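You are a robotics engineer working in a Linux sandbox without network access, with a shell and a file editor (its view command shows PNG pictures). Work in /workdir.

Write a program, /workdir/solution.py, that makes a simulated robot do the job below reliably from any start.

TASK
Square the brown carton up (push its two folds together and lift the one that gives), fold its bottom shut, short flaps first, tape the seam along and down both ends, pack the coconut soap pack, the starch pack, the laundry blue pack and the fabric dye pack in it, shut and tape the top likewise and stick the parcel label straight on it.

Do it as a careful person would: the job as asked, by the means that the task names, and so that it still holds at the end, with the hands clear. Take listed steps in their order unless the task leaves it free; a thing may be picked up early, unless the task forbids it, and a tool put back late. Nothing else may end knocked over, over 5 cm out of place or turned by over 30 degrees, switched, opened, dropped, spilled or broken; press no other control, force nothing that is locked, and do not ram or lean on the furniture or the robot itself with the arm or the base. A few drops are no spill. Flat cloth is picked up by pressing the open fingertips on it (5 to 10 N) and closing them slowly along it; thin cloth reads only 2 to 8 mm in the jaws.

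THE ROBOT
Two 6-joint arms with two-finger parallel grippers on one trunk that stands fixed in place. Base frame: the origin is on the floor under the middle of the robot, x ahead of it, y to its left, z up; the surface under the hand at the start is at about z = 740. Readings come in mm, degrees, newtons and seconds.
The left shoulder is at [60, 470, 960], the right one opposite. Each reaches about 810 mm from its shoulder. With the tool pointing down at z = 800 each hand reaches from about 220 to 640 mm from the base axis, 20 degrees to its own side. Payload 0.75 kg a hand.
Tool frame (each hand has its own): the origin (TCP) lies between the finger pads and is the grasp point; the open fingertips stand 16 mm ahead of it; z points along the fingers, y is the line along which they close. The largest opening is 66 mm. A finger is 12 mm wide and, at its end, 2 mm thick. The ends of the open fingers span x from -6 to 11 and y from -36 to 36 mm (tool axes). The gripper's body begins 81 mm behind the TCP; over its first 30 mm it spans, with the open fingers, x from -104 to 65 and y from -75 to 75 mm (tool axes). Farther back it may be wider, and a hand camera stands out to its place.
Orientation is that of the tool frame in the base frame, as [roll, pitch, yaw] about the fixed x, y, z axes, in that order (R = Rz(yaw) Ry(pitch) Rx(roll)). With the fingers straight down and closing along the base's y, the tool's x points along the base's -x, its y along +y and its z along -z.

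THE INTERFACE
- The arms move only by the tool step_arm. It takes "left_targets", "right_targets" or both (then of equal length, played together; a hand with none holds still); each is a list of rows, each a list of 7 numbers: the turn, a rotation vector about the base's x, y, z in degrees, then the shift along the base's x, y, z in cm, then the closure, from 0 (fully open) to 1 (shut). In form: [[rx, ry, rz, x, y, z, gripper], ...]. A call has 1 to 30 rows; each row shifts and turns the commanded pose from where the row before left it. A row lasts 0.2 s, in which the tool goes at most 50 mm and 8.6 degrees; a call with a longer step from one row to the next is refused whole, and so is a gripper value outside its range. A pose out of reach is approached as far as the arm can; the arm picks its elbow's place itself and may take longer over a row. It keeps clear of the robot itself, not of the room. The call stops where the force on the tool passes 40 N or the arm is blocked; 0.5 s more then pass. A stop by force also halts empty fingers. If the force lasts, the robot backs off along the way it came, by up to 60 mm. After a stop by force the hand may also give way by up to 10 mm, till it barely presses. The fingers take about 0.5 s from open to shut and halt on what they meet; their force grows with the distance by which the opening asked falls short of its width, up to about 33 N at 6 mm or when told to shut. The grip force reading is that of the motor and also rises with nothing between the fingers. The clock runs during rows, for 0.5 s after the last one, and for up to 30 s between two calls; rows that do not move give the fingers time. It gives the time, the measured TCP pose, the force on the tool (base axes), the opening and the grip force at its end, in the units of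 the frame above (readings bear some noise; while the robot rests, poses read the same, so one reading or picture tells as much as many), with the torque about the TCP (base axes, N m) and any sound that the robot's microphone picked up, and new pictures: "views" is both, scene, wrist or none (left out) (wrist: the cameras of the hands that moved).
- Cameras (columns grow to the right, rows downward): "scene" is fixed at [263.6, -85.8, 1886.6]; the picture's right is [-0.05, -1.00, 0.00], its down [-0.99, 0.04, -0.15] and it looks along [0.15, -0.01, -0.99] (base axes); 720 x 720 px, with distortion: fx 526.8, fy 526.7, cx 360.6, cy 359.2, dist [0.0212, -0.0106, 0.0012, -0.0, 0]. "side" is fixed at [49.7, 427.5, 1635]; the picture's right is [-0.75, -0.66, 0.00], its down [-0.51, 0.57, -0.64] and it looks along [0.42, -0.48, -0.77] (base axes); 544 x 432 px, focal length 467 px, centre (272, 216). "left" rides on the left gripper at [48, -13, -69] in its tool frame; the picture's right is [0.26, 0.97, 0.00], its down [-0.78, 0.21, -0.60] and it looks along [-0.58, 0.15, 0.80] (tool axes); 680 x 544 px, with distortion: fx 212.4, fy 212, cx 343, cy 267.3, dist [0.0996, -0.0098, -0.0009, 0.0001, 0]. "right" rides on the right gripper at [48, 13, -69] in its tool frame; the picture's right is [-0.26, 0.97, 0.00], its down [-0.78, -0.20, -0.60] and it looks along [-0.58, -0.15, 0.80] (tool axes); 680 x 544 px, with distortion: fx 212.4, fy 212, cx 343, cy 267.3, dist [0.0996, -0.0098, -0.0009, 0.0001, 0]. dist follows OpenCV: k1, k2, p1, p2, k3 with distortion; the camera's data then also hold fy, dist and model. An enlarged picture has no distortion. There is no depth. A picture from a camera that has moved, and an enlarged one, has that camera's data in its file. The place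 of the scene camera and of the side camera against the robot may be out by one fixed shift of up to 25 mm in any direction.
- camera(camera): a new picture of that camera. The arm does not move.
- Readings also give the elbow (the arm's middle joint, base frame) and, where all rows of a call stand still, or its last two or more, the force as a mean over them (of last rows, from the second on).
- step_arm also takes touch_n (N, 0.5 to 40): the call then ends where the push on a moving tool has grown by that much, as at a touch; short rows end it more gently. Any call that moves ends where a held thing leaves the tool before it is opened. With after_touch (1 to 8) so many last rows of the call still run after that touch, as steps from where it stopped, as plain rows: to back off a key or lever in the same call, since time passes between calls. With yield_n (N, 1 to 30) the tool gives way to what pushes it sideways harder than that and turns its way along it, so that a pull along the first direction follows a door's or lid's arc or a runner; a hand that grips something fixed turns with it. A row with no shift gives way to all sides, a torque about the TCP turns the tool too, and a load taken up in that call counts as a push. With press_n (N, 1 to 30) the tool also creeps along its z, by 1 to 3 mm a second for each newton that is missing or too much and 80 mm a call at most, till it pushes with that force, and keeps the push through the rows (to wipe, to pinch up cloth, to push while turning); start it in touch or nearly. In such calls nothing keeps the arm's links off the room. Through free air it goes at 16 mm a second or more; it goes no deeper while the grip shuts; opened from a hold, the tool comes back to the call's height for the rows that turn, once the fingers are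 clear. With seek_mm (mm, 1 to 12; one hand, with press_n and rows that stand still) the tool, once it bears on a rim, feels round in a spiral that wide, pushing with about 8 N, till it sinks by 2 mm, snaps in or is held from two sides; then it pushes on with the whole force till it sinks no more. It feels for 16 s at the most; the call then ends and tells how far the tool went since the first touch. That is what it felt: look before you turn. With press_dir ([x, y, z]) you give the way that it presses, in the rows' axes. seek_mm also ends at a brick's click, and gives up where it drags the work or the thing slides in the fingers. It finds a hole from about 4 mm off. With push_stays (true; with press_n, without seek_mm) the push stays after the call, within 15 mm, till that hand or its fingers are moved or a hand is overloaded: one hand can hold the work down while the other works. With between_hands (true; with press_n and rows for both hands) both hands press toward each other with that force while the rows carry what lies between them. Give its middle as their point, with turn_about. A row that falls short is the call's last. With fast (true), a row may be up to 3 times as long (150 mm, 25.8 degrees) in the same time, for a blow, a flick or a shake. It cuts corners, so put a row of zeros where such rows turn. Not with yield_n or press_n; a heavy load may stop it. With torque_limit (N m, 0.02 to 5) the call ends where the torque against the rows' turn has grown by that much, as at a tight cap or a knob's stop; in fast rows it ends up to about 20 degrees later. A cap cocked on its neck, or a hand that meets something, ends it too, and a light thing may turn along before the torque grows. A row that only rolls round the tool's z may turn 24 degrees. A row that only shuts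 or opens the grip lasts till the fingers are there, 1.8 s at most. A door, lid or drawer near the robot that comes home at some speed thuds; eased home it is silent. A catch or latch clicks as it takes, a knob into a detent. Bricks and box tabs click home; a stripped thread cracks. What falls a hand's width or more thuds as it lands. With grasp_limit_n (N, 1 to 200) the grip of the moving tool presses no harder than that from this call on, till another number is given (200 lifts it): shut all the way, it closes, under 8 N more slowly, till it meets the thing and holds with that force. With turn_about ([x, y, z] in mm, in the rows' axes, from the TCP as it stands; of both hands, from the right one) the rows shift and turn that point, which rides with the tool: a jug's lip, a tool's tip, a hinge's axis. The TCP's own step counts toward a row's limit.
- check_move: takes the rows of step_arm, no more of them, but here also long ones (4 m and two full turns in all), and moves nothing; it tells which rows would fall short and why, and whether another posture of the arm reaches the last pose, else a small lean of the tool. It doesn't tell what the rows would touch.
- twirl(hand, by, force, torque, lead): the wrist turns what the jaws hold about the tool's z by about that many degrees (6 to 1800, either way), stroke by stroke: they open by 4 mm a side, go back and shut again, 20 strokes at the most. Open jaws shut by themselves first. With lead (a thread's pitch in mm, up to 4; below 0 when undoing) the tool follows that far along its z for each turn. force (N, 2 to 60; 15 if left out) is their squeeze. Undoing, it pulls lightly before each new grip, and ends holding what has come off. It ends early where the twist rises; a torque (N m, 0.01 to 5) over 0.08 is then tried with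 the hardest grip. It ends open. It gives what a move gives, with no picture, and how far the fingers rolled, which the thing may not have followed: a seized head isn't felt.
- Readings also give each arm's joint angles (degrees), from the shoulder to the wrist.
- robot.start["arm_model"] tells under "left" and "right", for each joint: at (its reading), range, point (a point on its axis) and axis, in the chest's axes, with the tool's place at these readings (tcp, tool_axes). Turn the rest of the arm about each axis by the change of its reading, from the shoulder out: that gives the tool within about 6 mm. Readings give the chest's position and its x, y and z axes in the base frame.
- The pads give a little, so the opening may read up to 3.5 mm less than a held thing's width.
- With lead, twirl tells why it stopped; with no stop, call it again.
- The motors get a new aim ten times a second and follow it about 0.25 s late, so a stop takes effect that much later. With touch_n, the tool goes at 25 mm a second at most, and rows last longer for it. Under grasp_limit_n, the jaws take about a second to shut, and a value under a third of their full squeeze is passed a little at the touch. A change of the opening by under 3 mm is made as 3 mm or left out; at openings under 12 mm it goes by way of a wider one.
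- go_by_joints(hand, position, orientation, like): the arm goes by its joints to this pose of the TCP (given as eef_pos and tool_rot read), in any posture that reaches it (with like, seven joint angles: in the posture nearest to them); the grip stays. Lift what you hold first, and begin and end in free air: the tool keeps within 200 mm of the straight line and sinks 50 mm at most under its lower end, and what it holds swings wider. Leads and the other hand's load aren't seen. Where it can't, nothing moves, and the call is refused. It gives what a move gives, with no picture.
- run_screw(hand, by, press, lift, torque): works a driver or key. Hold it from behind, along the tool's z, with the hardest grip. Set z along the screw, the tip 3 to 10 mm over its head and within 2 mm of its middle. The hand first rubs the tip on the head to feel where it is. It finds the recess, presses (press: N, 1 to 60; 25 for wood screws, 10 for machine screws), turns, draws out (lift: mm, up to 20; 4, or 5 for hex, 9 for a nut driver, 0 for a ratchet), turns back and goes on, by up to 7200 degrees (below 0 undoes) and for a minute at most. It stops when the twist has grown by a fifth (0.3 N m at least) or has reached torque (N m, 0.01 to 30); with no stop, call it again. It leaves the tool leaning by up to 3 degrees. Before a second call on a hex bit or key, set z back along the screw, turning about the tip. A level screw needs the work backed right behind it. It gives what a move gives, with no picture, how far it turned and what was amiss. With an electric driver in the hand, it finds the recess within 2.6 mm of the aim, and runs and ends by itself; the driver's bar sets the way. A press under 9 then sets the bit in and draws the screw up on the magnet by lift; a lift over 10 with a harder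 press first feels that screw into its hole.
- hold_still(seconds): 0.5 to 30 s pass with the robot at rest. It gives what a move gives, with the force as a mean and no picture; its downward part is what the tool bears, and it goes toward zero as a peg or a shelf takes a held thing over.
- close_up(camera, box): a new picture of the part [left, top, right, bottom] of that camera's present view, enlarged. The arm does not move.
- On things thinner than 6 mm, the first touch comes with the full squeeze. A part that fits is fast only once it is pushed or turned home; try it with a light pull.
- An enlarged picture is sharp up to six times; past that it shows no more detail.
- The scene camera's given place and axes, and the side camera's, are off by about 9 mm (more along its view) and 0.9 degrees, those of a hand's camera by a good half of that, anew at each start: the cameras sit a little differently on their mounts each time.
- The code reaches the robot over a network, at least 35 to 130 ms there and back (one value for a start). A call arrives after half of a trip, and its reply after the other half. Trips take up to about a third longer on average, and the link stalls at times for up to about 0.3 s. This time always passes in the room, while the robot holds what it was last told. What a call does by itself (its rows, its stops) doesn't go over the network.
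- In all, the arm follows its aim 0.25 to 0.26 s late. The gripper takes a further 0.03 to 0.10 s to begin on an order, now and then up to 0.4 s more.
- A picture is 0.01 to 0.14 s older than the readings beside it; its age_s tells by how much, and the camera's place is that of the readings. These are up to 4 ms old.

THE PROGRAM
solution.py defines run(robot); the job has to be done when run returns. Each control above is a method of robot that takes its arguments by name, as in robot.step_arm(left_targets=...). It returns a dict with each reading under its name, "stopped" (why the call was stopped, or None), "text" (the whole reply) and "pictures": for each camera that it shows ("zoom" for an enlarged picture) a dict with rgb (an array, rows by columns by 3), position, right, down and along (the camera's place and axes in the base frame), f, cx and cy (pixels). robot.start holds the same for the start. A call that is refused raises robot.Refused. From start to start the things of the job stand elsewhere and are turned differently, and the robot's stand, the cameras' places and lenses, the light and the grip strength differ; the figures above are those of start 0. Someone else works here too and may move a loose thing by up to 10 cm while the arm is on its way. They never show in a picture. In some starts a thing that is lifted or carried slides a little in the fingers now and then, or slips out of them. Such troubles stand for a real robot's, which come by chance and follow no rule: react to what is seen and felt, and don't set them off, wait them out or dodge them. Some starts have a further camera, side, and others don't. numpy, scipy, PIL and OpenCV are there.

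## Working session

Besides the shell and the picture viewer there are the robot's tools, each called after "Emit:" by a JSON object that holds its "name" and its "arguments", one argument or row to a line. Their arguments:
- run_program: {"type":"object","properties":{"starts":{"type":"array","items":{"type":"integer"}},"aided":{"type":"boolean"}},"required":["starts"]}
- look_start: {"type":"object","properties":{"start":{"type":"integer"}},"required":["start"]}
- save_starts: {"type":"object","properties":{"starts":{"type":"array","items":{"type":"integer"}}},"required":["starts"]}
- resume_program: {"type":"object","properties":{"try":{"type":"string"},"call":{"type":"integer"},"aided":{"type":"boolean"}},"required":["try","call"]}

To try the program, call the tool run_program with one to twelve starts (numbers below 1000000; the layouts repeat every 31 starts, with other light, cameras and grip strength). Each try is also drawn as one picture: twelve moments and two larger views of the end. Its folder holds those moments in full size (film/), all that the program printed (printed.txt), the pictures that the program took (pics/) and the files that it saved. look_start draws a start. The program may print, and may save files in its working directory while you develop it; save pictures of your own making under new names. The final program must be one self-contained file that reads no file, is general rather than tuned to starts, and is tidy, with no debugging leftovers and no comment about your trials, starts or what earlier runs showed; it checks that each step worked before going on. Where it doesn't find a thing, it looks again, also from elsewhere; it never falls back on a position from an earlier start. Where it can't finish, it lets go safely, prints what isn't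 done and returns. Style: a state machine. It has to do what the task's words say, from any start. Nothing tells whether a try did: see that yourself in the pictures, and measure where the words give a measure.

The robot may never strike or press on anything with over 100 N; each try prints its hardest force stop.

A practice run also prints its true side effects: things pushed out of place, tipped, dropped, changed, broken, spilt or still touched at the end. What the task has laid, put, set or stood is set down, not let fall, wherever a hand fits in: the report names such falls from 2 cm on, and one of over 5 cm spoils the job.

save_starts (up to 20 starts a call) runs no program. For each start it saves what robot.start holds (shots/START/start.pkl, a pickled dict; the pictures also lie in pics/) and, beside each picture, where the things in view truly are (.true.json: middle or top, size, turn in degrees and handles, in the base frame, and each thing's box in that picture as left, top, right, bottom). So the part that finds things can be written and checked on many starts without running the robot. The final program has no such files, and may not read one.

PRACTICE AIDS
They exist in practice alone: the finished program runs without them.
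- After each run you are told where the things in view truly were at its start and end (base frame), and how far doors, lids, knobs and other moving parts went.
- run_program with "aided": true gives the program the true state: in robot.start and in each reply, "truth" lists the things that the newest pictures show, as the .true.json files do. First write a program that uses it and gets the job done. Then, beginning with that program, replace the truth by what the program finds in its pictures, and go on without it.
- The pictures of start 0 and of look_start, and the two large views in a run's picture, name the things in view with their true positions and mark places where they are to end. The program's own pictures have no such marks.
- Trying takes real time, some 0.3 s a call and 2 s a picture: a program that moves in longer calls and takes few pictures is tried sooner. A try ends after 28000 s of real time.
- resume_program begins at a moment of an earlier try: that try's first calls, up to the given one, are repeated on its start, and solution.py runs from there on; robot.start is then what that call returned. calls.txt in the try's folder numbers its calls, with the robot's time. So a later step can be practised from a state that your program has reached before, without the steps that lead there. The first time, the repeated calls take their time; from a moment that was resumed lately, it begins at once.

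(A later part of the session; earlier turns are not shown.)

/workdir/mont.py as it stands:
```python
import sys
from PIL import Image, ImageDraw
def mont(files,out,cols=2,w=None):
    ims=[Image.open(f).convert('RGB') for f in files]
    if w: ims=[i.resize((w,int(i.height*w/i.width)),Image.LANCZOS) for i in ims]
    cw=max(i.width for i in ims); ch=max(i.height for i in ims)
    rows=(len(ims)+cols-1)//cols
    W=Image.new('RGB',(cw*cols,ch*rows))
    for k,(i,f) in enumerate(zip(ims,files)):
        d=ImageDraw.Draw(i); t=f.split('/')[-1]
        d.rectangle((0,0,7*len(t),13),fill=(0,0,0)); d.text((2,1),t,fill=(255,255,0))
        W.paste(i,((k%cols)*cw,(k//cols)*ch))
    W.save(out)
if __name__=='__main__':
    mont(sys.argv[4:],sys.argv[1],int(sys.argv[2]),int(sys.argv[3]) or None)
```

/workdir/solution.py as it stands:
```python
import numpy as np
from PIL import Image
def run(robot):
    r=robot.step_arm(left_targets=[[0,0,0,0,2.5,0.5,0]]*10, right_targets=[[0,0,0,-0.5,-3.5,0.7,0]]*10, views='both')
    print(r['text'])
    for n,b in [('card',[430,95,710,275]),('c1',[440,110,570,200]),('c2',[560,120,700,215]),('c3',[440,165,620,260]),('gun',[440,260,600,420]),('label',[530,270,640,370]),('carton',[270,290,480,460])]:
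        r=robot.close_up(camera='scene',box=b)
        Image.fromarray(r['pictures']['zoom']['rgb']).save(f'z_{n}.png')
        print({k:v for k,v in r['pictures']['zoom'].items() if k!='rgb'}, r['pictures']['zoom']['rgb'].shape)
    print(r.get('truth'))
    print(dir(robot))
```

View /workdir/v/a.png

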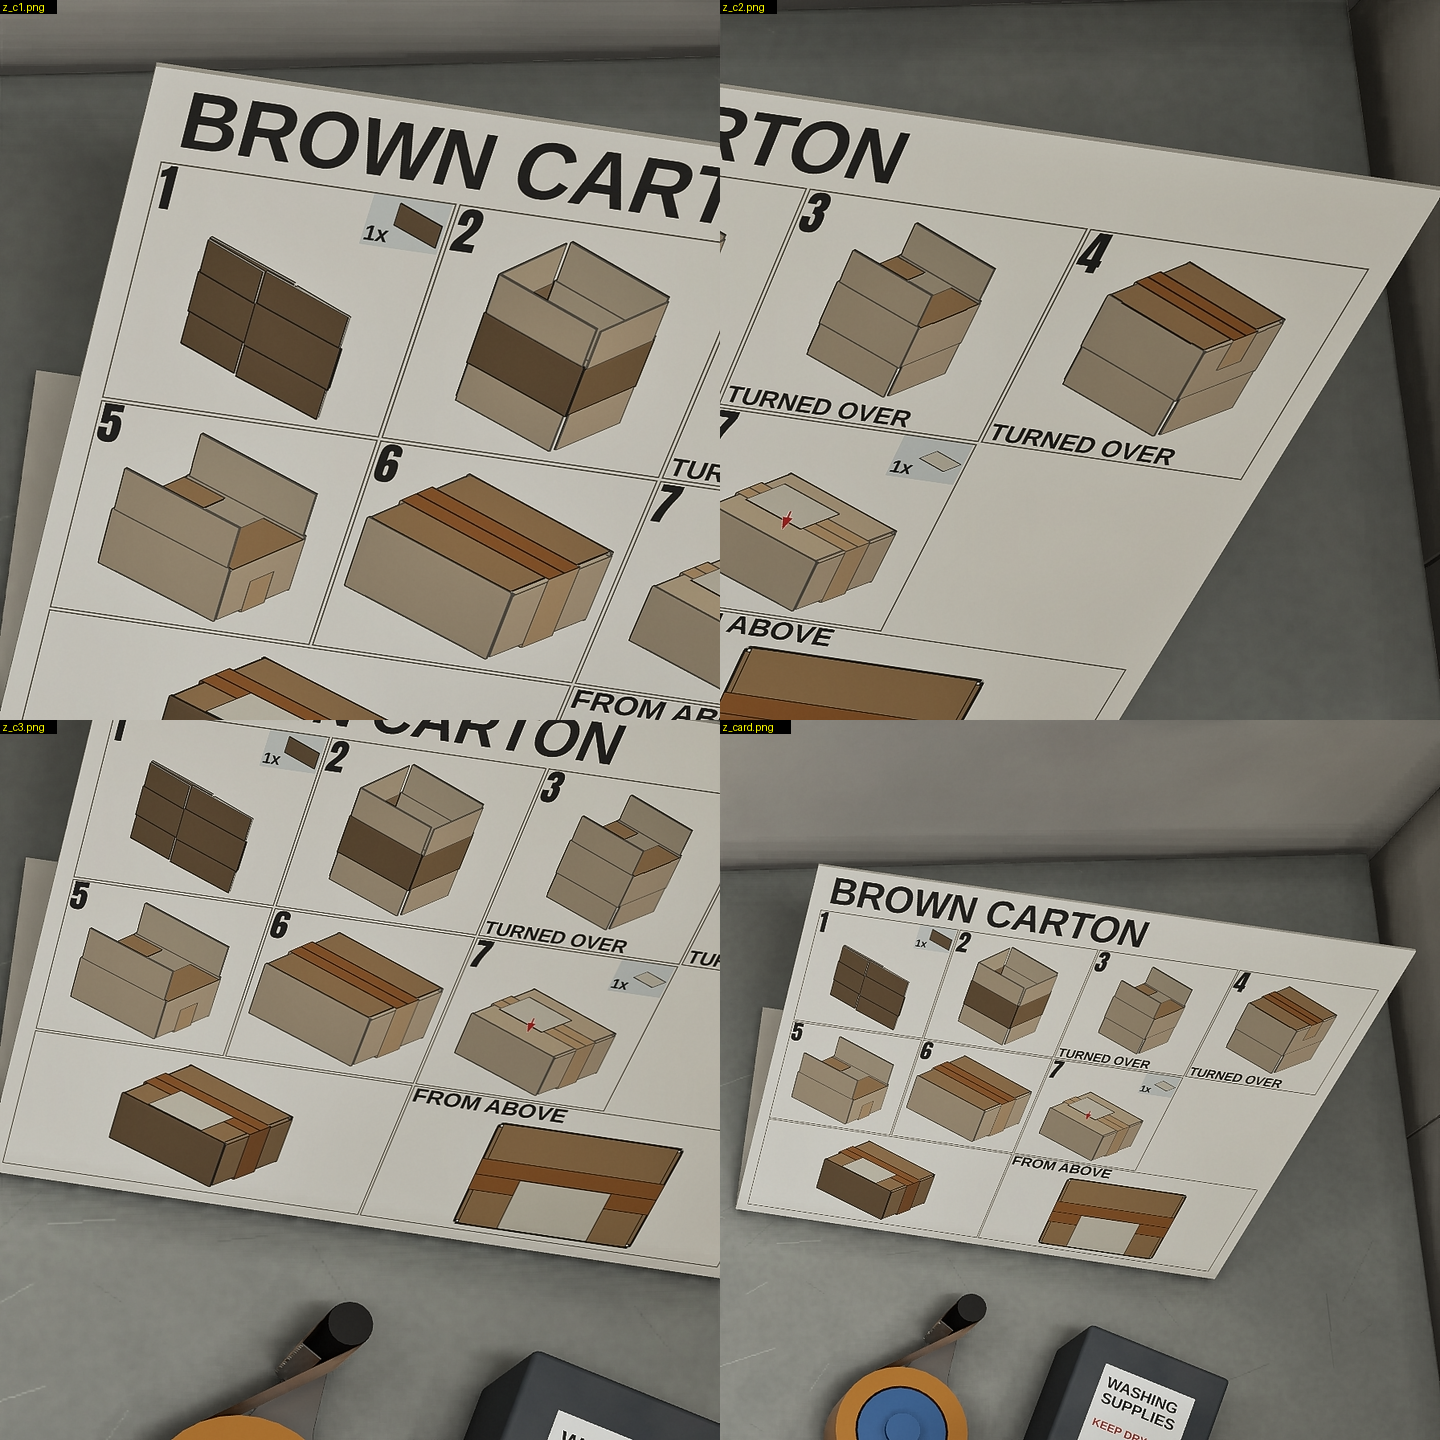

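View /workdir/v/b.png

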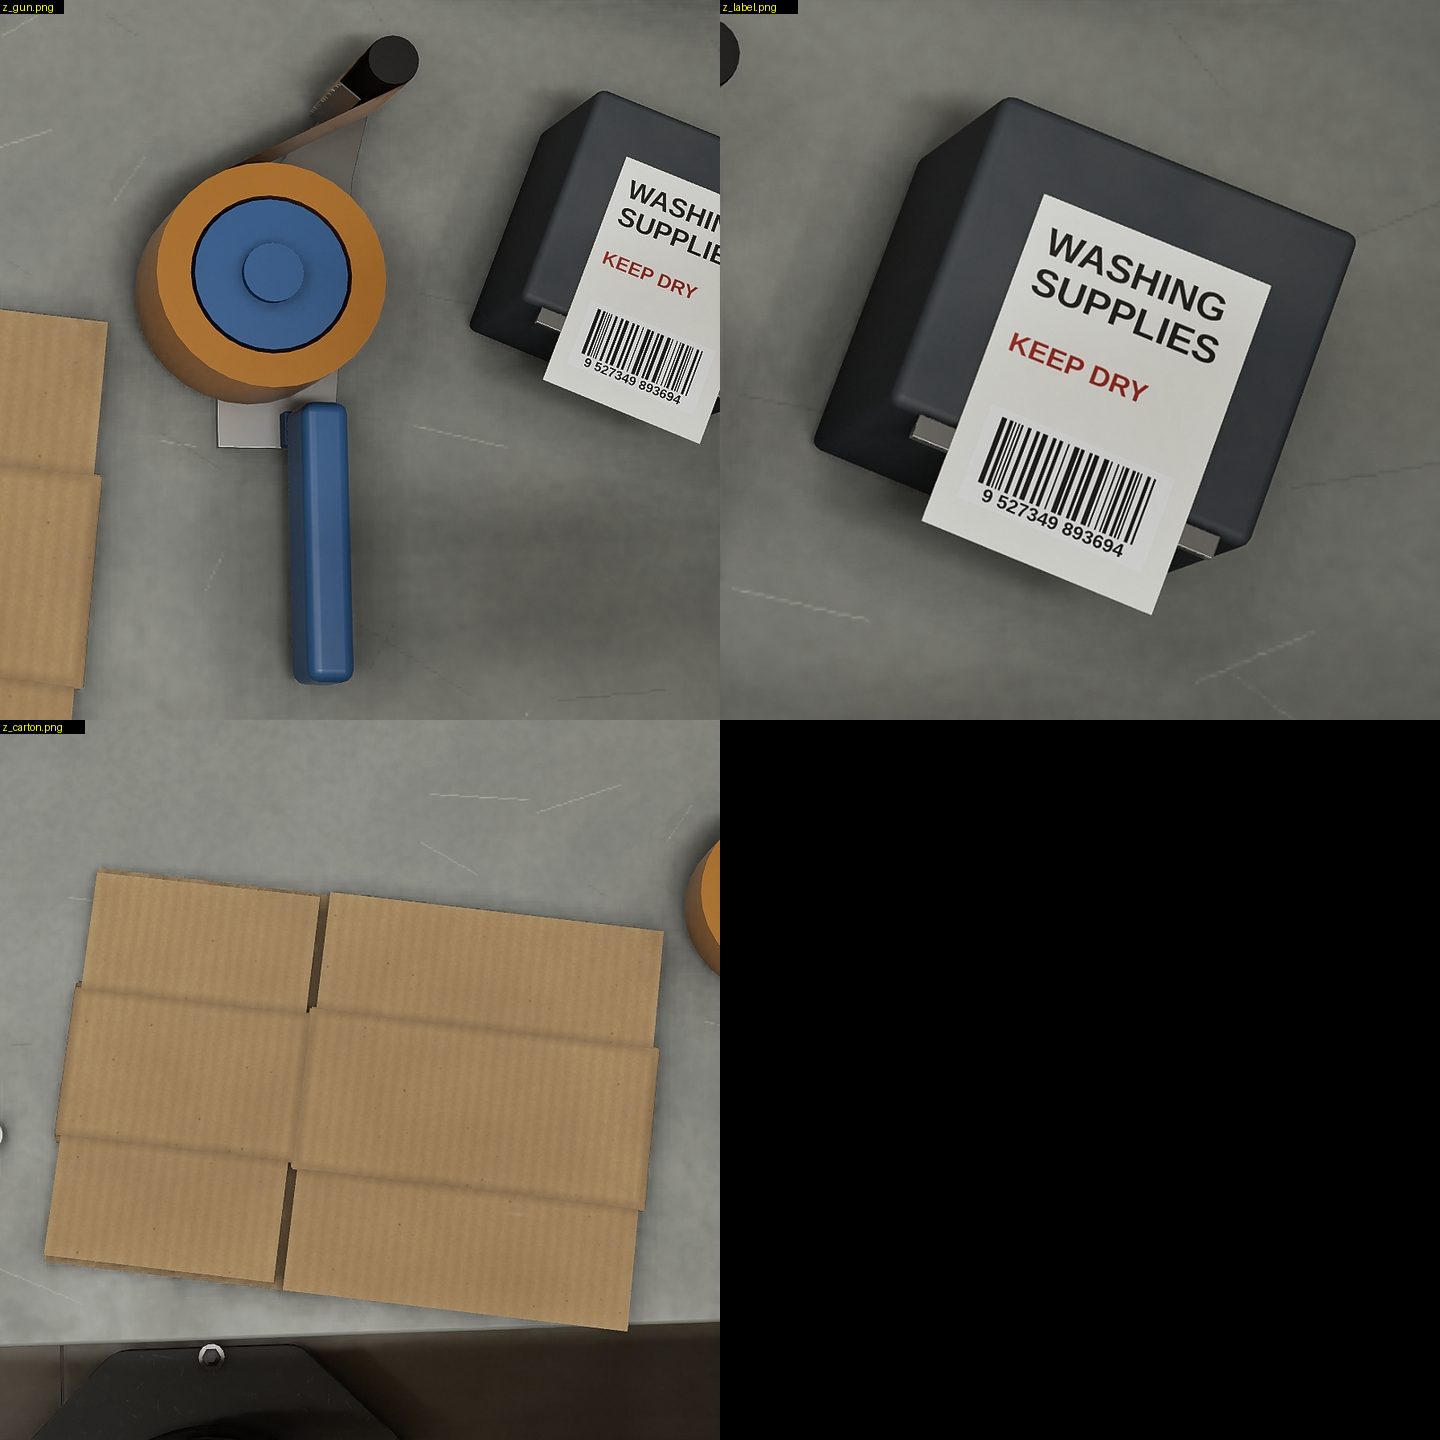

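```bash
cd /workdir; mkdir -p dev; cat > dev/lib0.py <<'E'
import numpy as np, cv2, pickle, time
from PIL import Image
from scipy.spatial.transform import Rotation as Rot
np.set_printoptions(precision=1,suppress=True,linewidth=160)
def V(*a): return np.array(a,float)
def unit(v): v=np.asarray(v,float); return v/np.linalg.norm(v)
def rot(axis,deg): return Rot.from_rotvec(unit(axis)*np.radians(deg)).as_matrix()
def rpy(a): return Rot.from_euler('xyz',a,degrees=True).as_matrix()
def frame(z,y):
    z=unit(z); y=np.asarray(y,float); y=unit(y-z*(y@z)); return np.stack([np.cross(y,z),y,z],1)
DOWN=frame([0,0,-1],[0,1,0])
X,Y,Z=np.eye(3)
class Bot:
    def __init__(s,robot):
        s.r=robot; s.last=robot.start; s.cmd={}; s.g={}; s.n=0
        for h in ('left','right'):
            s.cmd[h]=s.pose(h); s.g[h]=0.0
    def pose(s,h): return V(*s.last[h+'_eef_pos']), rpy(s.last[h+'_tool_rot'])
    def force(s,h): return V(*s.last[h+'_contact_force'])
    def rows(s,h,way,counts):
        p,R=s.cmd[h]; g=s.g[h]; out=[]
        for w,n in zip(way,counts):
            p2,R2,g2=w
            p2=p if p2 is None else np.asarray(p2,float); R2=R if R2 is None else R2; g=g if g2 is None else g2
            rv=Rot.from_matrix(R2@R.T).as_rotvec(degrees=True)
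            out+=[[*(rv/n),*((p2-p)/10/n),g]]*n
            p,R=p2,R2
        return out,(p,R),g
    def go(s,left=None,right=None,v=25,w=6,say=True,**kw):
        W={h:([x] if isinstance(x,tuple) else x) for h,x in (('left',left),('right',right)) if x is not None}
        W={h:[tuple(q)+(None,)*(3-len(q)) for q in x] for h,x in W.items()}
        m=max(len(x) for x in W.values()); counts=np.ones(m,int)
        for h in W:
            W[h]+=[(None,None,None)]*(m-len(W[h]))
            p,R=s.cmd[h]
            for i,(p2,R2,g) in enumerate(W[h]):
                p2=p if p2 is None else np.asarray(p2,float); R2=R if R2 is None else R2
                counts[i]=max(counts[i],np.ceil(np.linalg.norm(p2-p)/v),np.ceil(np.degrees(Rot.from_matrix(R2@R.T).magnitude())/w))
                p,R=p2,R2
        rows={}
        for h in W: rows[h],s.cmd[h],s.g[h]=s.rows(h,W[h],counts)
        N=counts.sum(); views=kw.pop('views',None)
        for i in range(0,N,30):
            a={h+'_targets':[[float(x) for x in r] for r in rows[h][i:i+30]] for h in W}
            if views and i+30>=N: a['views']=views
            s.last=s.r.step_arm(**a,**kw); s.n+=1
            if s.last['stopped']:
                print('STOP',s.last['stopped'])
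                for h in W: s.cmd[h]=s.pose(h)
                break
        if say: s.say(W)
        return s.last
    def say(s,hs=('left','right')):
        for h in hs:
            p,R=s.pose(h)
            print(f"#{s.n} t{s.last['t']} {h[0]} p{p} e{p-s.cmd[h][0]} er{Rot.from_matrix(R@s.cmd[h][1].T).as_rotvec(degrees=True)} F{s.force(h)} g{s.last[h+'_grip_width']} q{np.array(s.last[h+'_joint angles'])[[0,1,3,4,5,6]].round()}", s.last.get('sound',''))
    def pic(s,cam,name=None,box=None):
        r=s.r.camera(camera=cam) if box is None else s.r.close_up(camera=cam,box=[int(x) for x in box]); s.n+=1
        p=r['pictures'][cam if box is None else 'zoom']; s.truth={t['name'].replace('brown carton','c'):t for t in r.get('truth',[])}
        if name:
            Image.fromarray(p['rgb']).save(name+'.png'); pickle.dump(({k:v for k,v in p.items() if k!='rgb'},{k:v for k,v in s.last.items() if k!='pictures'},r.get('truth')),open(name+'.pkl','wb'))
        return p
def project(c,P):
    P=np.atleast_2d(P)-c['position']; d=P@c['along']; x=P@c['right']/d; y=P@c['down']/d
    if 'dist' in c:
        k1,k2,p1,p2,k3=c['dist']; r2=x*x+y*y; f=1+r2*(k1+r2*(k2+r2*k3))
        x,y=x*f+2*p1*x*y+p2*(r2+2*x*x),y*f+p1*(r2+2*y*y)+2*p2*x*y
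    return np.stack([c['cx']+c['f']*x,c['cy']+c.get('fy',c['f'])*y],1)
def boxat(c,P,half):
    u,v=project(c,P)[0]; H,W=c['rgb'].shape[:2]; hv=half*H/W
    u=np.clip(u,half,W-half); v=np.clip(v,hv,H-hv)
    return [u-half,v-hv,u+half,v+hv]
E
cat > dev/e1.py <<'E'
def run(robot):
    b=Bot(robot)
    t0=time.time()
    b.go(left=(V(370,400,1050),DOWN),right=(V(480,-380,900),DOWN))
    b.go(right=(V(480,-380,900),DOWN))
    nose=V(600,-440,770)
    c=b.pic('right','a0'); b.pic('right','a1',boxat(c,V(500,-420,770),150))
    for i,(p,R) in enumerate([(V(620,-330,850),rot(Z,0)@DOWN),(V(600,-350,850),rot(Z,90)@DOWN),(V(640,-500,850),rot(Z,-90)@DOWN),(V(690,-420,850),rot(Z,0)@DOWN),(V(420,-330,850),rot(Z,90)@DOWN)]):
        b.go(right=[(b.cmd['right'][0]*[1,1,0]+[0,0,900],),(p*[1,1,0]+[0,0,900],R),(p,)])
        c=b.pic('right',f'b{i}'); b.pic('right',f'c{i}',boxat(c,nose if i<4 else V(400,-420,770),80))
    print(time.time()-t0)
E
cat dev/lib0.py dev/e1.py > solution.py
```

```text
(no output)
```

Emit:
{"name": "run_program", "arguments": {
  "starts": [0],
  "aided": true
}}

```text
start 0: the program ran to its end; ended at 25 s after 20 calls; force stops 0; side effects: none; picture: runs/004_start0/film.png
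truly, at the start (base frame, mm): brown carton middle [407.0, -59.0, 742.0], turned -99.0 degrees; coconut soap pack middle [347.0, 238.0, 762.0], turned 37.0 degrees; brown carton inside top [363.0, -53.0, 818.0], turned -99.0 degrees; starch pack middle [400.0, 168.0, 761.0], turned 37.0 degrees; laundry blue pack middle [449.0, 315.0, 759.0], turned 37.0 degrees; fabric dye pack middle [502.0, 245.0, 758.0], turned 37.0 degrees; parcel label middle [483.0, -575.0, 815.0], turned -115.0 degrees; goods tray middle [425.0, 241.0, 745.0], turned -53.0 degrees; brown carton back bottom flap middle [296.0, -194.0, 751.0], turned to 0.0 degrees (shut 90.0, open 0.0); brown carton back wall middle [384.0, -208.0, 751.0], turned to 178.0 degrees (shut 90.0, open 0.0); brown carton front bottom flap middle [319.0, -46.0, 742.0], turned to 0.0 degrees (shut 90.0, open 0.0); brown carton left bottom flap middle [328.0, -12.0, 748.0], turned to 0.0 degrees (shut 90.0, open 0.0); brown carton left wall middle [412.0, -25.0, 748.0], turned to 2.0 degrees (shut 90.0, open 0.0); brown carton back top flap middle [472.0, -221.0, 751.0], turned to 0.0 degrees (shut 90.0, open 0.0); brown carton front top flap middle [495.0, -73.0, 742.0], turned to 0.0 degrees (shut 90.0, open 0.0); brown carton left top flap middle [496.0, -38.0, 748.0], turned to 0.0 degrees (shut 90.0, open 0.0)
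truly, at the end (base frame, mm): brown carton middle [407.0, -59.0, 742.0], turned -99.0 degrees; coconut soap pack middle [347.0, 238.0, 762.0], turned 37.0 degrees; brown carton inside top [363.0, -53.0, 818.0], turned -99.0 degrees; starch pack middle [400.0, 168.0, 761.0], turned 37.0 degrees; laundry blue pack middle [449.0, 315.0, 759.0], turned 37.0 degrees; fabric dye pack middle [502.0, 245.0, 758.0], turned 37.0 degrees; parcel label middle [483.0, -575.0, 815.0], turned -115.0 degrees; carton leaflet middle [775.0, -510.0, 873.0], turned -101.0 degrees; label feeder middle [506.0, -586.0, 777.0], turned -115.0 degrees; blue tape gun middle [468.0, -410.0, 769.0], turned -3.0 degrees; orange t-shirt middle [404.0, 584.0, 776.0], its own corners (two of the hem, then the upper outer ends) [[325.0, 580.0, 745.0], [397.0, 588.0, 745.0], [453.0, 486.0, 745.0], [349.0, 661.0, 745.0]], the middle of its top edge [488.0, 561.0, 749.0], 20% lying open; white wash basket middle [401.0, 575.0, 780.0], turned -90.0 degrees; brown carton back top flap middle [472.0, -221.0, 751.0], turned to 0.0 degrees (shut 90.0, open 0.0); goods tray middle [425.0, 241.0, 745.0], turned -53.0 degrees; brown carton back wall middle [384.0, -208.0, 751.0], turned to 178.0 degrees (shut 90.0, open 0.0); folded orange t-shirt middle [651.0, 540.0, 771.0], turned -89.0 degrees
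truly, parts that move: brown carton back bottom flap turns from 90 (shut) to 0 (open) degrees: 0 at the start, 0 to 0 on the way, 0 at the end; brown carton back wall turns from 90 (shut) to 0 (open) degrees: 178 at the start, 178 to 178 on the way, 178 at the end; brown carton front bottom flap turns from 90 (shut) to 0 (open) degrees: 0 at the start, 0 to 0 on the way, 0 at the end; brown carton left bottom flap turns from 90 (shut) to 0 (open) degrees: 0 at the start, 0 to 0 on the way, 0 at the end; brown carton left wall turns from 90 (shut) to 0 (open) degrees: 2 at the start, 2 to 2 on the way, 2 at the end; brown carton back top flap turns from 90 (shut) to 0 (open) degrees: 0 at the start, 0 to 0 on the way, 0 at the end; brown carton front top flap turns from 90 (shut) to 0 (open) degrees: 0 at the start, 0 to 0 on the way, 0 at the end; brown carton left top flap turns from 90 (shut) to 0 (open) degrees: 0 at the start, 0 to 0 on the way, 0 at the end
#1 t3.3 l p[ 374.   397.6 1048.4] e[ 4.  -2.4 -1.6] er[-0.1  0.9  0.1] F[12.3 -3.5  1.9] g65.9 q[ 13.  -6. 100.   0.  88.  13.] 
#1 t3.3 r p[ 475.2 -379.9  903.1] e[-4.8  0.1  3.1] er[ 0.5  0.4 -0. ] F[-11.   -1.5   0.6] g65.9 q[12. 19. 96.  1. 66. 12.] 
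#2 t4.1 r p[ 475.5 -379.9  903.1] e[-4.5  0.1  3.1] er[ 0.5  0.4 -0. ] F[-10.4  -1.3  -0.4] g65.9 q[12. 19. 95.  1. 66. 12.] 
#5 t7.0 r p[ 618.  -331.9  854.8] e[-2.  -1.9  4.8] er[ 0.6 -0.1 -0.1] F[4.  1.3 3.3] g65.9 q[14. 53. 44.  1. 83. 14.] 
#8 t11.9 r p[ 596.5 -349.4  846.4] e[-3.5  0.6 -3.6] er[ 0.4  2.2 -0.3] F[10.3  2.1  2.3] g65.9 q[ 12.  49.  54.   1.  79. -78.] 
#12 t20.4 r p[ 637.6 -497.5  854.3] e[-2.4  2.5  4.3] er[-0.8 -0.1  0.3] F[3.  1.  4.9] g65.9 q[-2. 55. 41. -1. 84. 87.] 
#15 t23.0 r p[ 650.  -480.4  899.6] e[-40.  -60.4  49.6] er[ -0.3  -0.4 -66. ] F[-6.8 -0.9  0.9] g65.9 q[ -1.  64.  14.  -0. 102.  65.] 
#18 t24.3 r p[ 646.9 -480.2  886.6] e[ 226.9 -150.2   36.6] er[  -2.1   -0.  -155.9] F[ 8.1 -0.3 -3.3] g65.9 q[ -1.  65.  14.  -0. 102.  65.] 
48.71685767173767
```

```bash
cd /workdir; R=$(ls -d runs/* | tail -1); cat $R/printed.txt; python3 mont.py v/a.png 3 0 $R/a0.png $R/a1.png $R/b?.png;  python3 mont.py v/b.png 3 0 $R/c?.png
```

```text
#1 t3.3 l p[ 374.   397.6 1048.4] e[ 4.  -2.4 -1.6] er[-0.1  0.9  0.1] F[12.3 -3.5  1.9] g65.9 q[ 13.  -6. 100.   0.  88.  13.] 
#1 t3.3 r p[ 475.2 -379.9  903.1] e[-4.8  0.1  3.1] er[ 0.5  0.4 -0. ] F[-11.   -1.5   0.6] g65.9 q[12. 19. 96.  1. 66. 12.] 
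#2 t4.1 r p[ 475.5 -379.9  903.1] e[-4.5  0.1  3.1] er[ 0.5  0.4 -0. ] F[-10.4  -1.3  -0.4] g65.9 q[12. 19. 95.  1. 66. 12.] 
#5 t7.0 r p[ 618.  -331.9  854.8] e[-2.  -1.9  4.8] er[ 0.6 -0.1 -0.1] F[4.  1.3 3.3] g65.9 q[14. 53. 44.  1. 83. 14.] 
#8 t11.9 r p[ 596.5 -349.4  846.4] e[-3.5  0.6 -3.6] er[ 0.4  2.2 -0.3] F[10.3  2.1  2.3] g65.9 q[ 12.  49.  54.   1.  79. -78.] 
#12 t20.4 r p[ 637.6 -497.5  854.3] e[-2.4  2.5  4.3] er[-0.8 -0.1  0.3] F[3.  1.  4.9] g65.9 q[-2. 55. 41. -1. 84. 87.] 
#15 t23.0 r p[ 650.  -480.4  899.6] e[-40.  -60.4  49.6] er[ -0.3  -0.4 -66. ] F[-6.8 -0.9  0.9] g65.9 q[ -1.  64.  14.  -0. 102.  65.] 
#18 t24.3 r p[ 646.9 -480.2  886.6] e[ 226.9 -150.2   36.6] er[  -2.1   -0.  -155.9] F[ 8.1 -0.3 -3.3] g65.9 q[ -1.  65.  14.  -0. 102.  65.] 
48.71685767173767
```

View /workdir/v/a.png

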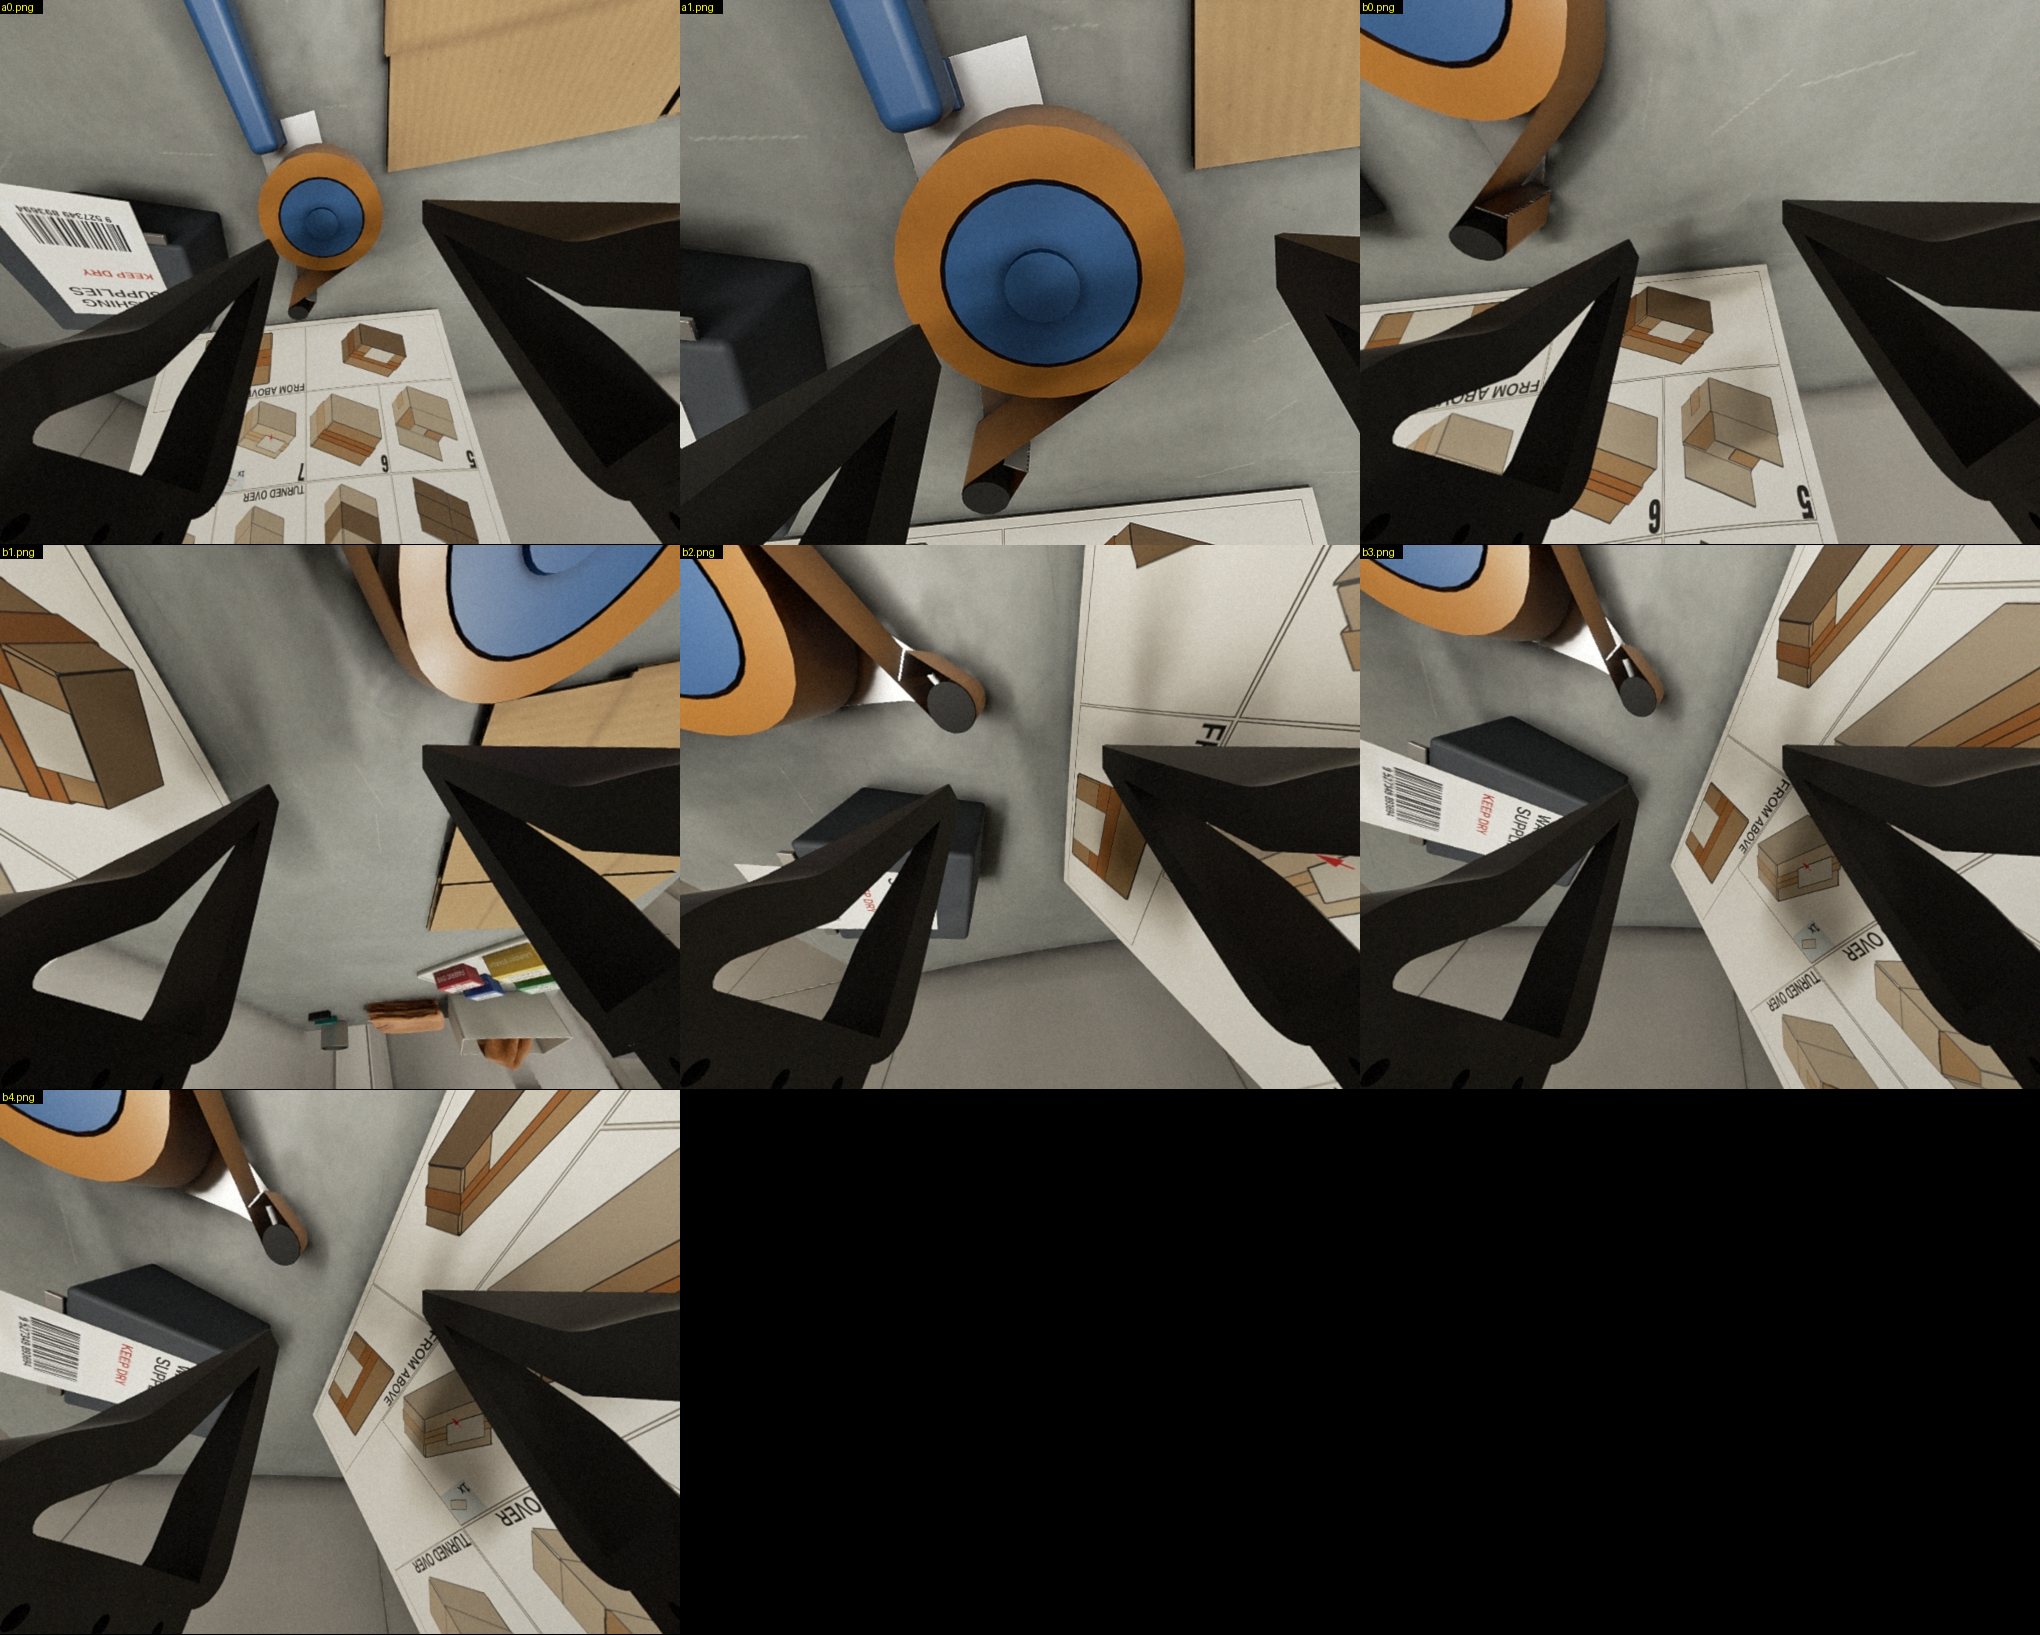

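View /workdir/v/b.png

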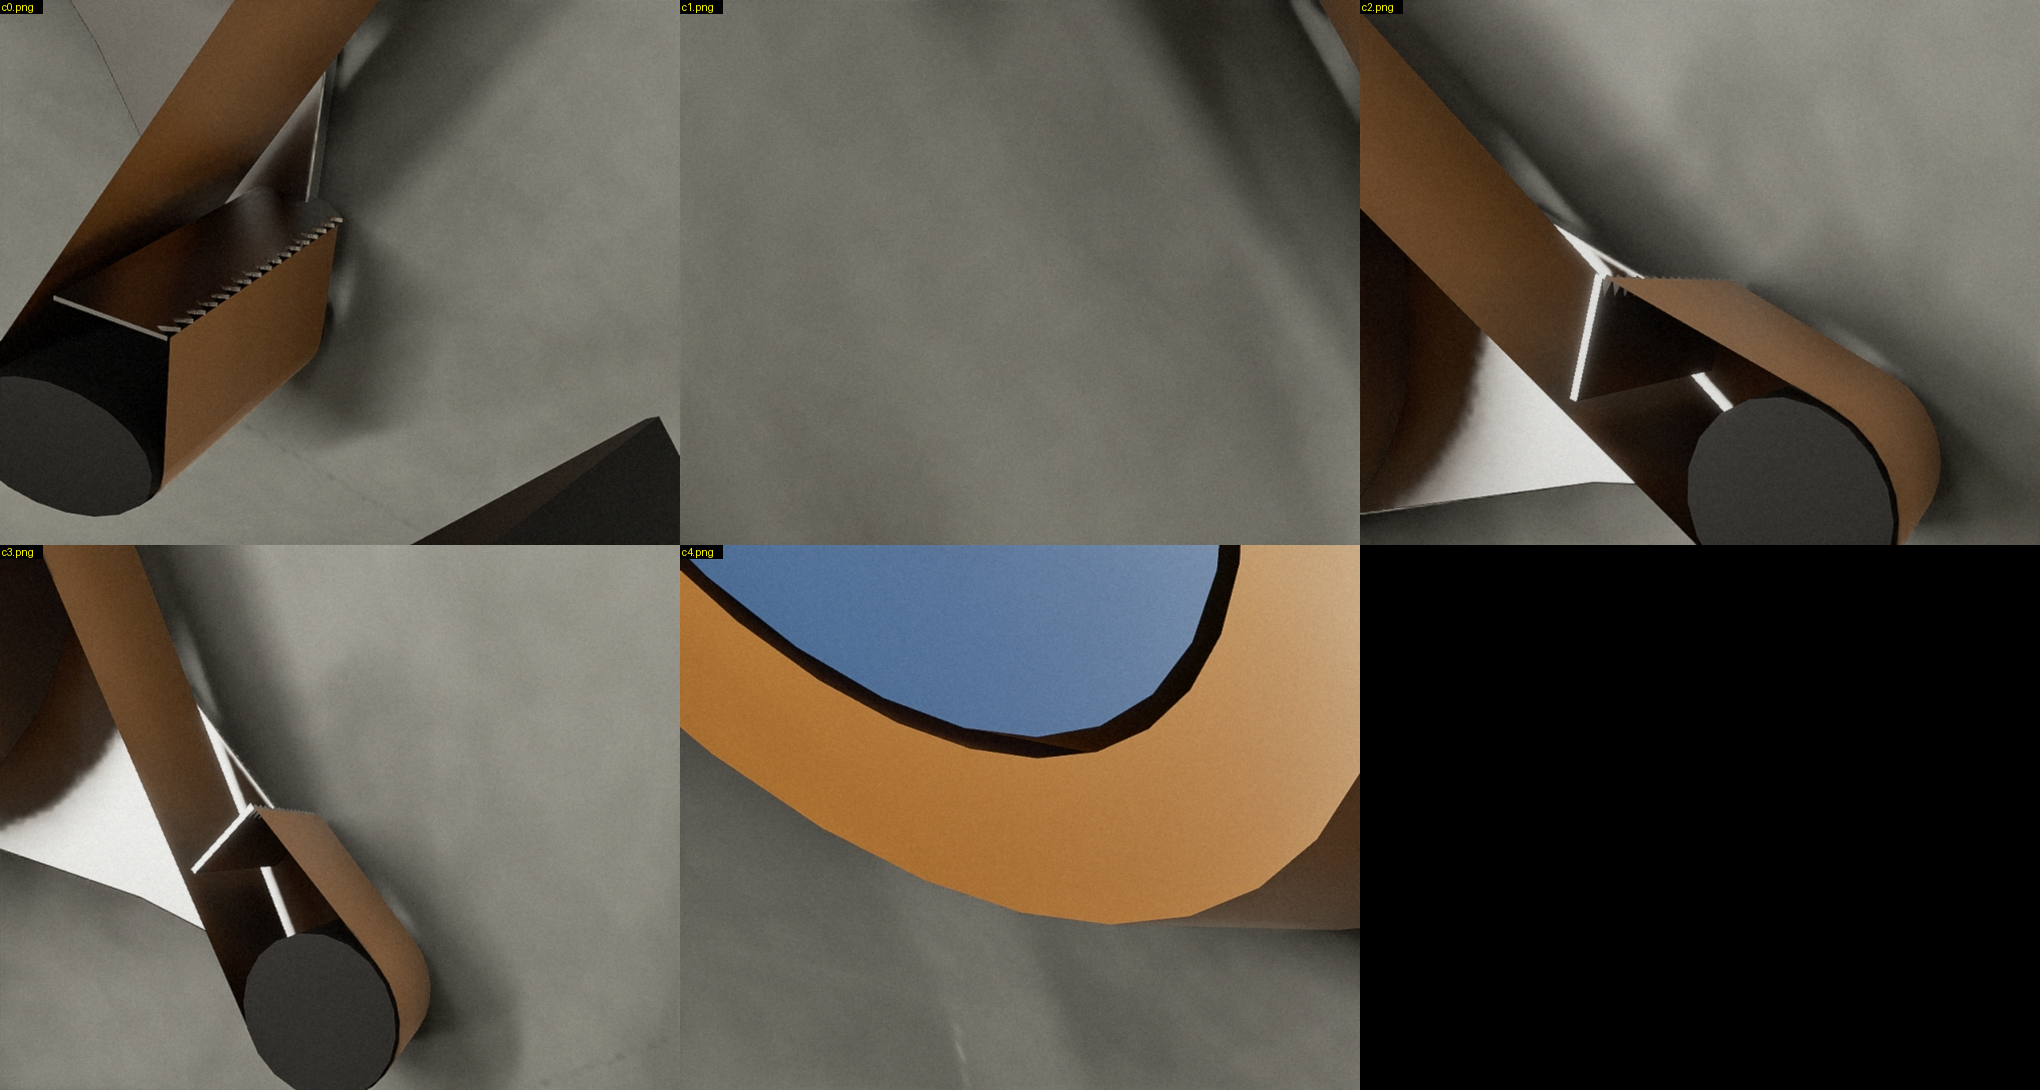

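```bash
cd /workdir; R=$(ls -d runs/* | tail -1); python3 -c "
import pickle
for n in ['b1','b3','b4']:
    c,l,t=pickle.load(open('$R/'+n+'.pkl','rb')); print(l['text'][:1500]); print({k:v for k,v in l.items() if k not in('text','truth') and not k.startswith('left')})
"
```

```text
t: 11.9
left_eef_pos: [372.1, 398.7, 1049.6]
left_tool_rot: [-179.7, -0.7, -179.9]
left_contact_force: [4.4, -2.0, -0.7]
left_wrist_torque: [0.01, -0.04, 0.05]
left_grip_width: 65.9
left_gripper_force: 0.0
left_joint angles: [12.6, -6.9, 0.0, 100.0, 0.4, 87.7, 12.6]
left_elbow: [82.2, 464.8, 1265.0]
right_eef_pos: [596.5, -349.4, 846.4]
right_tool_rot: [177.8, 0.4, -90.3]
right_contact_force: [10.3, 2.1, 2.3]
right_wrist_torque: [0.05, 0.21, -0.05]
right_grip_width: 65.9
right_gripper_force: 0.0
right_joint angles: [12.3, 48.7, 0.0, 54.3, 0.8, 79.1, -77.6]
right_elbow: [319.0, -412.9, 1112.9]
right joints allow a turn about the tool's z of: [250.0, -90.0]
chest position: [-0.1, -0.1, 960.0]
chest axes: [[1.0, 0.0, 0.0], [0.0, 1.0, 0.0], [0.0, 0.0, 1.0]]
{'stopped': None, 't': 11.9, 'right_eef_pos': [596.5, -349.4, 846.4], 'right_tool_rot': [177.8, 0.4, -90.3], 'right_contact_force': [10.3, 2.1, 2.3], 'right_wrist_torque': [0.05, 0.21, -0.05], 'right_grip_width': 65.9, 'right_gripper_force': 0.0, 'right_joint angles': [12.3, 48.7, 0.0, 54.3, 0.8, 79.1, -77.6], 'right_elbow': [319.0, -412.9, 1112.9], "right joints allow a turn about the tool's z of": [250.0, -90.0], 'chest position': [-0.1, -0.1, 960.0], 'chest axes': [[1.0, 0.0, 0.0], [0.0, 1.0, 0.0], [0.0, 0.0, 1.0]]}
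t: 23.0
left_eef_pos: [371.8, 399.0, 1050.4]
left_tool_rot: [-179.7, -0.6, -179.9]
left_contact_force: [5.3, -0.9, -0.2]
left_wrist_torque: [0.02, -0.06, 0.01]
left_grip_width: 65.9
left_gripper_force: 0.1
left_joint angles: [12.5, -7.1, 0.0, 100.0, 0.5, 87.7, 12.6]
left_elbow: [80.9, 465.0, 1265.0]
right_eef_pos: [650.0, -480.4, 899.6]
right_tool_rot: [-180.0, 0.5, 114.0]
right_contact_force: [-6.8, -0.9, 0.9]
right_wrist_torque: [0.02, -0.27, -0.03]
right_grip_width: 65.9
right_gripper_force: 0.1
right_joint angles: [-0.9, 64.2, 0.0, 13.8, -0.4, 101.8, 65.0]
right_elbow: [355.8, -474.9, 1036.9]
right hand out of reach, approached as far as the arm can: row 7 (row 7: the arm is stretched; short by 7.0 mm and 6.0 degrees)
right joints allow a turn about the tool's z of: [110.0, -240.0]
chest position: [-0.1, -0.1, 960.0]
chest axes: [[1.0, 0.0, 0.0], [0.0, 1.0, 0.0], [0.0, 0.0, 1.0]]
{'stopped': None, 't': 23.0, 'right_eef_pos': [650.0, -480.4, 899.6], 'right_tool_rot': [-180.0, 0.5, 114.0], 'right_contact_force': [-6.8, -0.9, 0.9], 'right_wrist_torque': [0.02, -0.27, -0.03], 'right_grip_width': 65.9, 'right_gripper_force': 0.1, 'right_joint angles': [-0.9, 64.2, 0.0, 13.8, -0.4, 101.8, 65.0], 'right_elbow': [355.8, -474.9, 1036.9], 'right hand out of reach, approached as far as the arm can': 'row 7 (row 7: the arm is stretched; short by 7.0 mm and 6.0 degrees)', "right joints allow a turn about the tool's z of": [110.0, -240.0], 'chest position': [-0.1, -0.1, 960.0], 'chest axes': [[1.0, 0.0, 0.0], [0.0, 1.0, 0.0], [0.0, 0.0, 1.0]]}
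t: 24.3
left_eef_pos: [371.7, 399.0, 1050.4]
left_tool_rot: [-179.7, -0.6, -179.9]
left_contact_force: [4.3, -0.9, 0.9]
left_wrist_torque: [0.01, -0.06, -0.01]
left_grip_width: 65.9
left_gripper_force: 0.1
left_joint angles: [12.5, -7.1, 0.0, 100.0, 0.5, 87.7, 12.6]
left_elbow: [80.9, 465.0, 1265.0]
right_eef_pos: [646.9, -480.2, 886.6]
right_tool_rot: [-178.5, -0.3, 114.1]
right_contact_force: [8.1, -0.3, -3.3]
right_wrist_torque: [0.0, 0.25, -0.03]
right_grip_width: 65.9
right_gripper_force: 0.0
right_joint angles: [-0.9, 65.4, 0.0, 13.9, -0.4, 102.2, 64.9]
right_elbow: [358.1, -474.0, 1031.0]
right hand out of reach, approached as far as the arm can: row 1 (row 1: the arm is stretched; short by 17.0 mm and 0.0 degrees)
right joints allow a turn about the tool's z of: [110.0, -240.0]
chest position: [-0.1, -0.1, 960.0]
chest axes: [[1.0, 0.0, 0.0], [0.0, 1.0, 0.0], [0.0, 0.0, 1.0]]
{'stopped': None, 't': 24.3, 'right_eef_pos': [646.9, -480.2, 886.6], 'right_tool_rot': [-178.5, -0.3, 114.1], 'right_contact_force': [8.1, -0.3, -3.3], 'right_wrist_torque': [0.0, 0.25, -0.03], 'right_grip_width': 65.9, 'right_gripper_force': 0.0, 'right_joint angles': [-0.9, 65.4, 0.0, 13.9, -0.4, 102.2, 64.9], 'right_elbow': [358.1, -474.0, 1031.0], 'right hand out of reach, approached as far as the arm can': 'row 1 (row 1: the arm is stretched; short by 17.0 mm and 0.0 degrees)', "right joints allow a turn about the tool's z of": [110.0, -240.0], 'chest position': [-0.1, -0.1, 960.0], 'chest axes': [[1.0, 0.0, 0.0], [0.0, 1.0, 0.0], [0.0, 0.0, 1.0]]}
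```

```bash
cd /workdir; cat > dev/e2.py <<'E'
def run(robot):
    b=Bot(robot)
    b.go(left=(V(370,450,1050),DOWN),right=(V(450,-100,1100),frame([1,1,0],[-1,1,0])))
    b.go(right=(V(450,-50,1100),frame([0,1,0],[-1,0,0])))
    c=b.pic('scene'); b.pic('scene','h0',boxat(c,V(450,-150,1100),110))
    b.go(right=(None,frame([0,1,0],[0,0,1]),1.0)); b.pic('scene','h1',boxat(c,V(450,-150,1100),110))
    b.go(right=(None,frame([0,1,0],[-1,0,0]),1.0)); b.pic('scene','h2',boxat(c,V(450,-150,1100),110))
    b.go(right=(V(580,-150,900),DOWN))
    b.go(right=(V(580,-150,790),DOWN))
    for i in range(12):
        b.go(right=(V(580,-150,770-4*i),DOWN))
    b.go(right=(V(580,-150,800),DOWN))
    b.go(right=(V(580,-150,790),DOWN),v=5)
    r=b.go(right=(V(580,-150,730),DOWN),v=3,touch_n=5); print({k:v for k,v in r.items() if k not in('text','truth') and not k.startswith('left') and not k.startswith('chest')})
    b.go(right=(V(580,-150,800),DOWN))
E
cat dev/lib0.py dev/e2.py > solution.py
```

```text
(no output)
```

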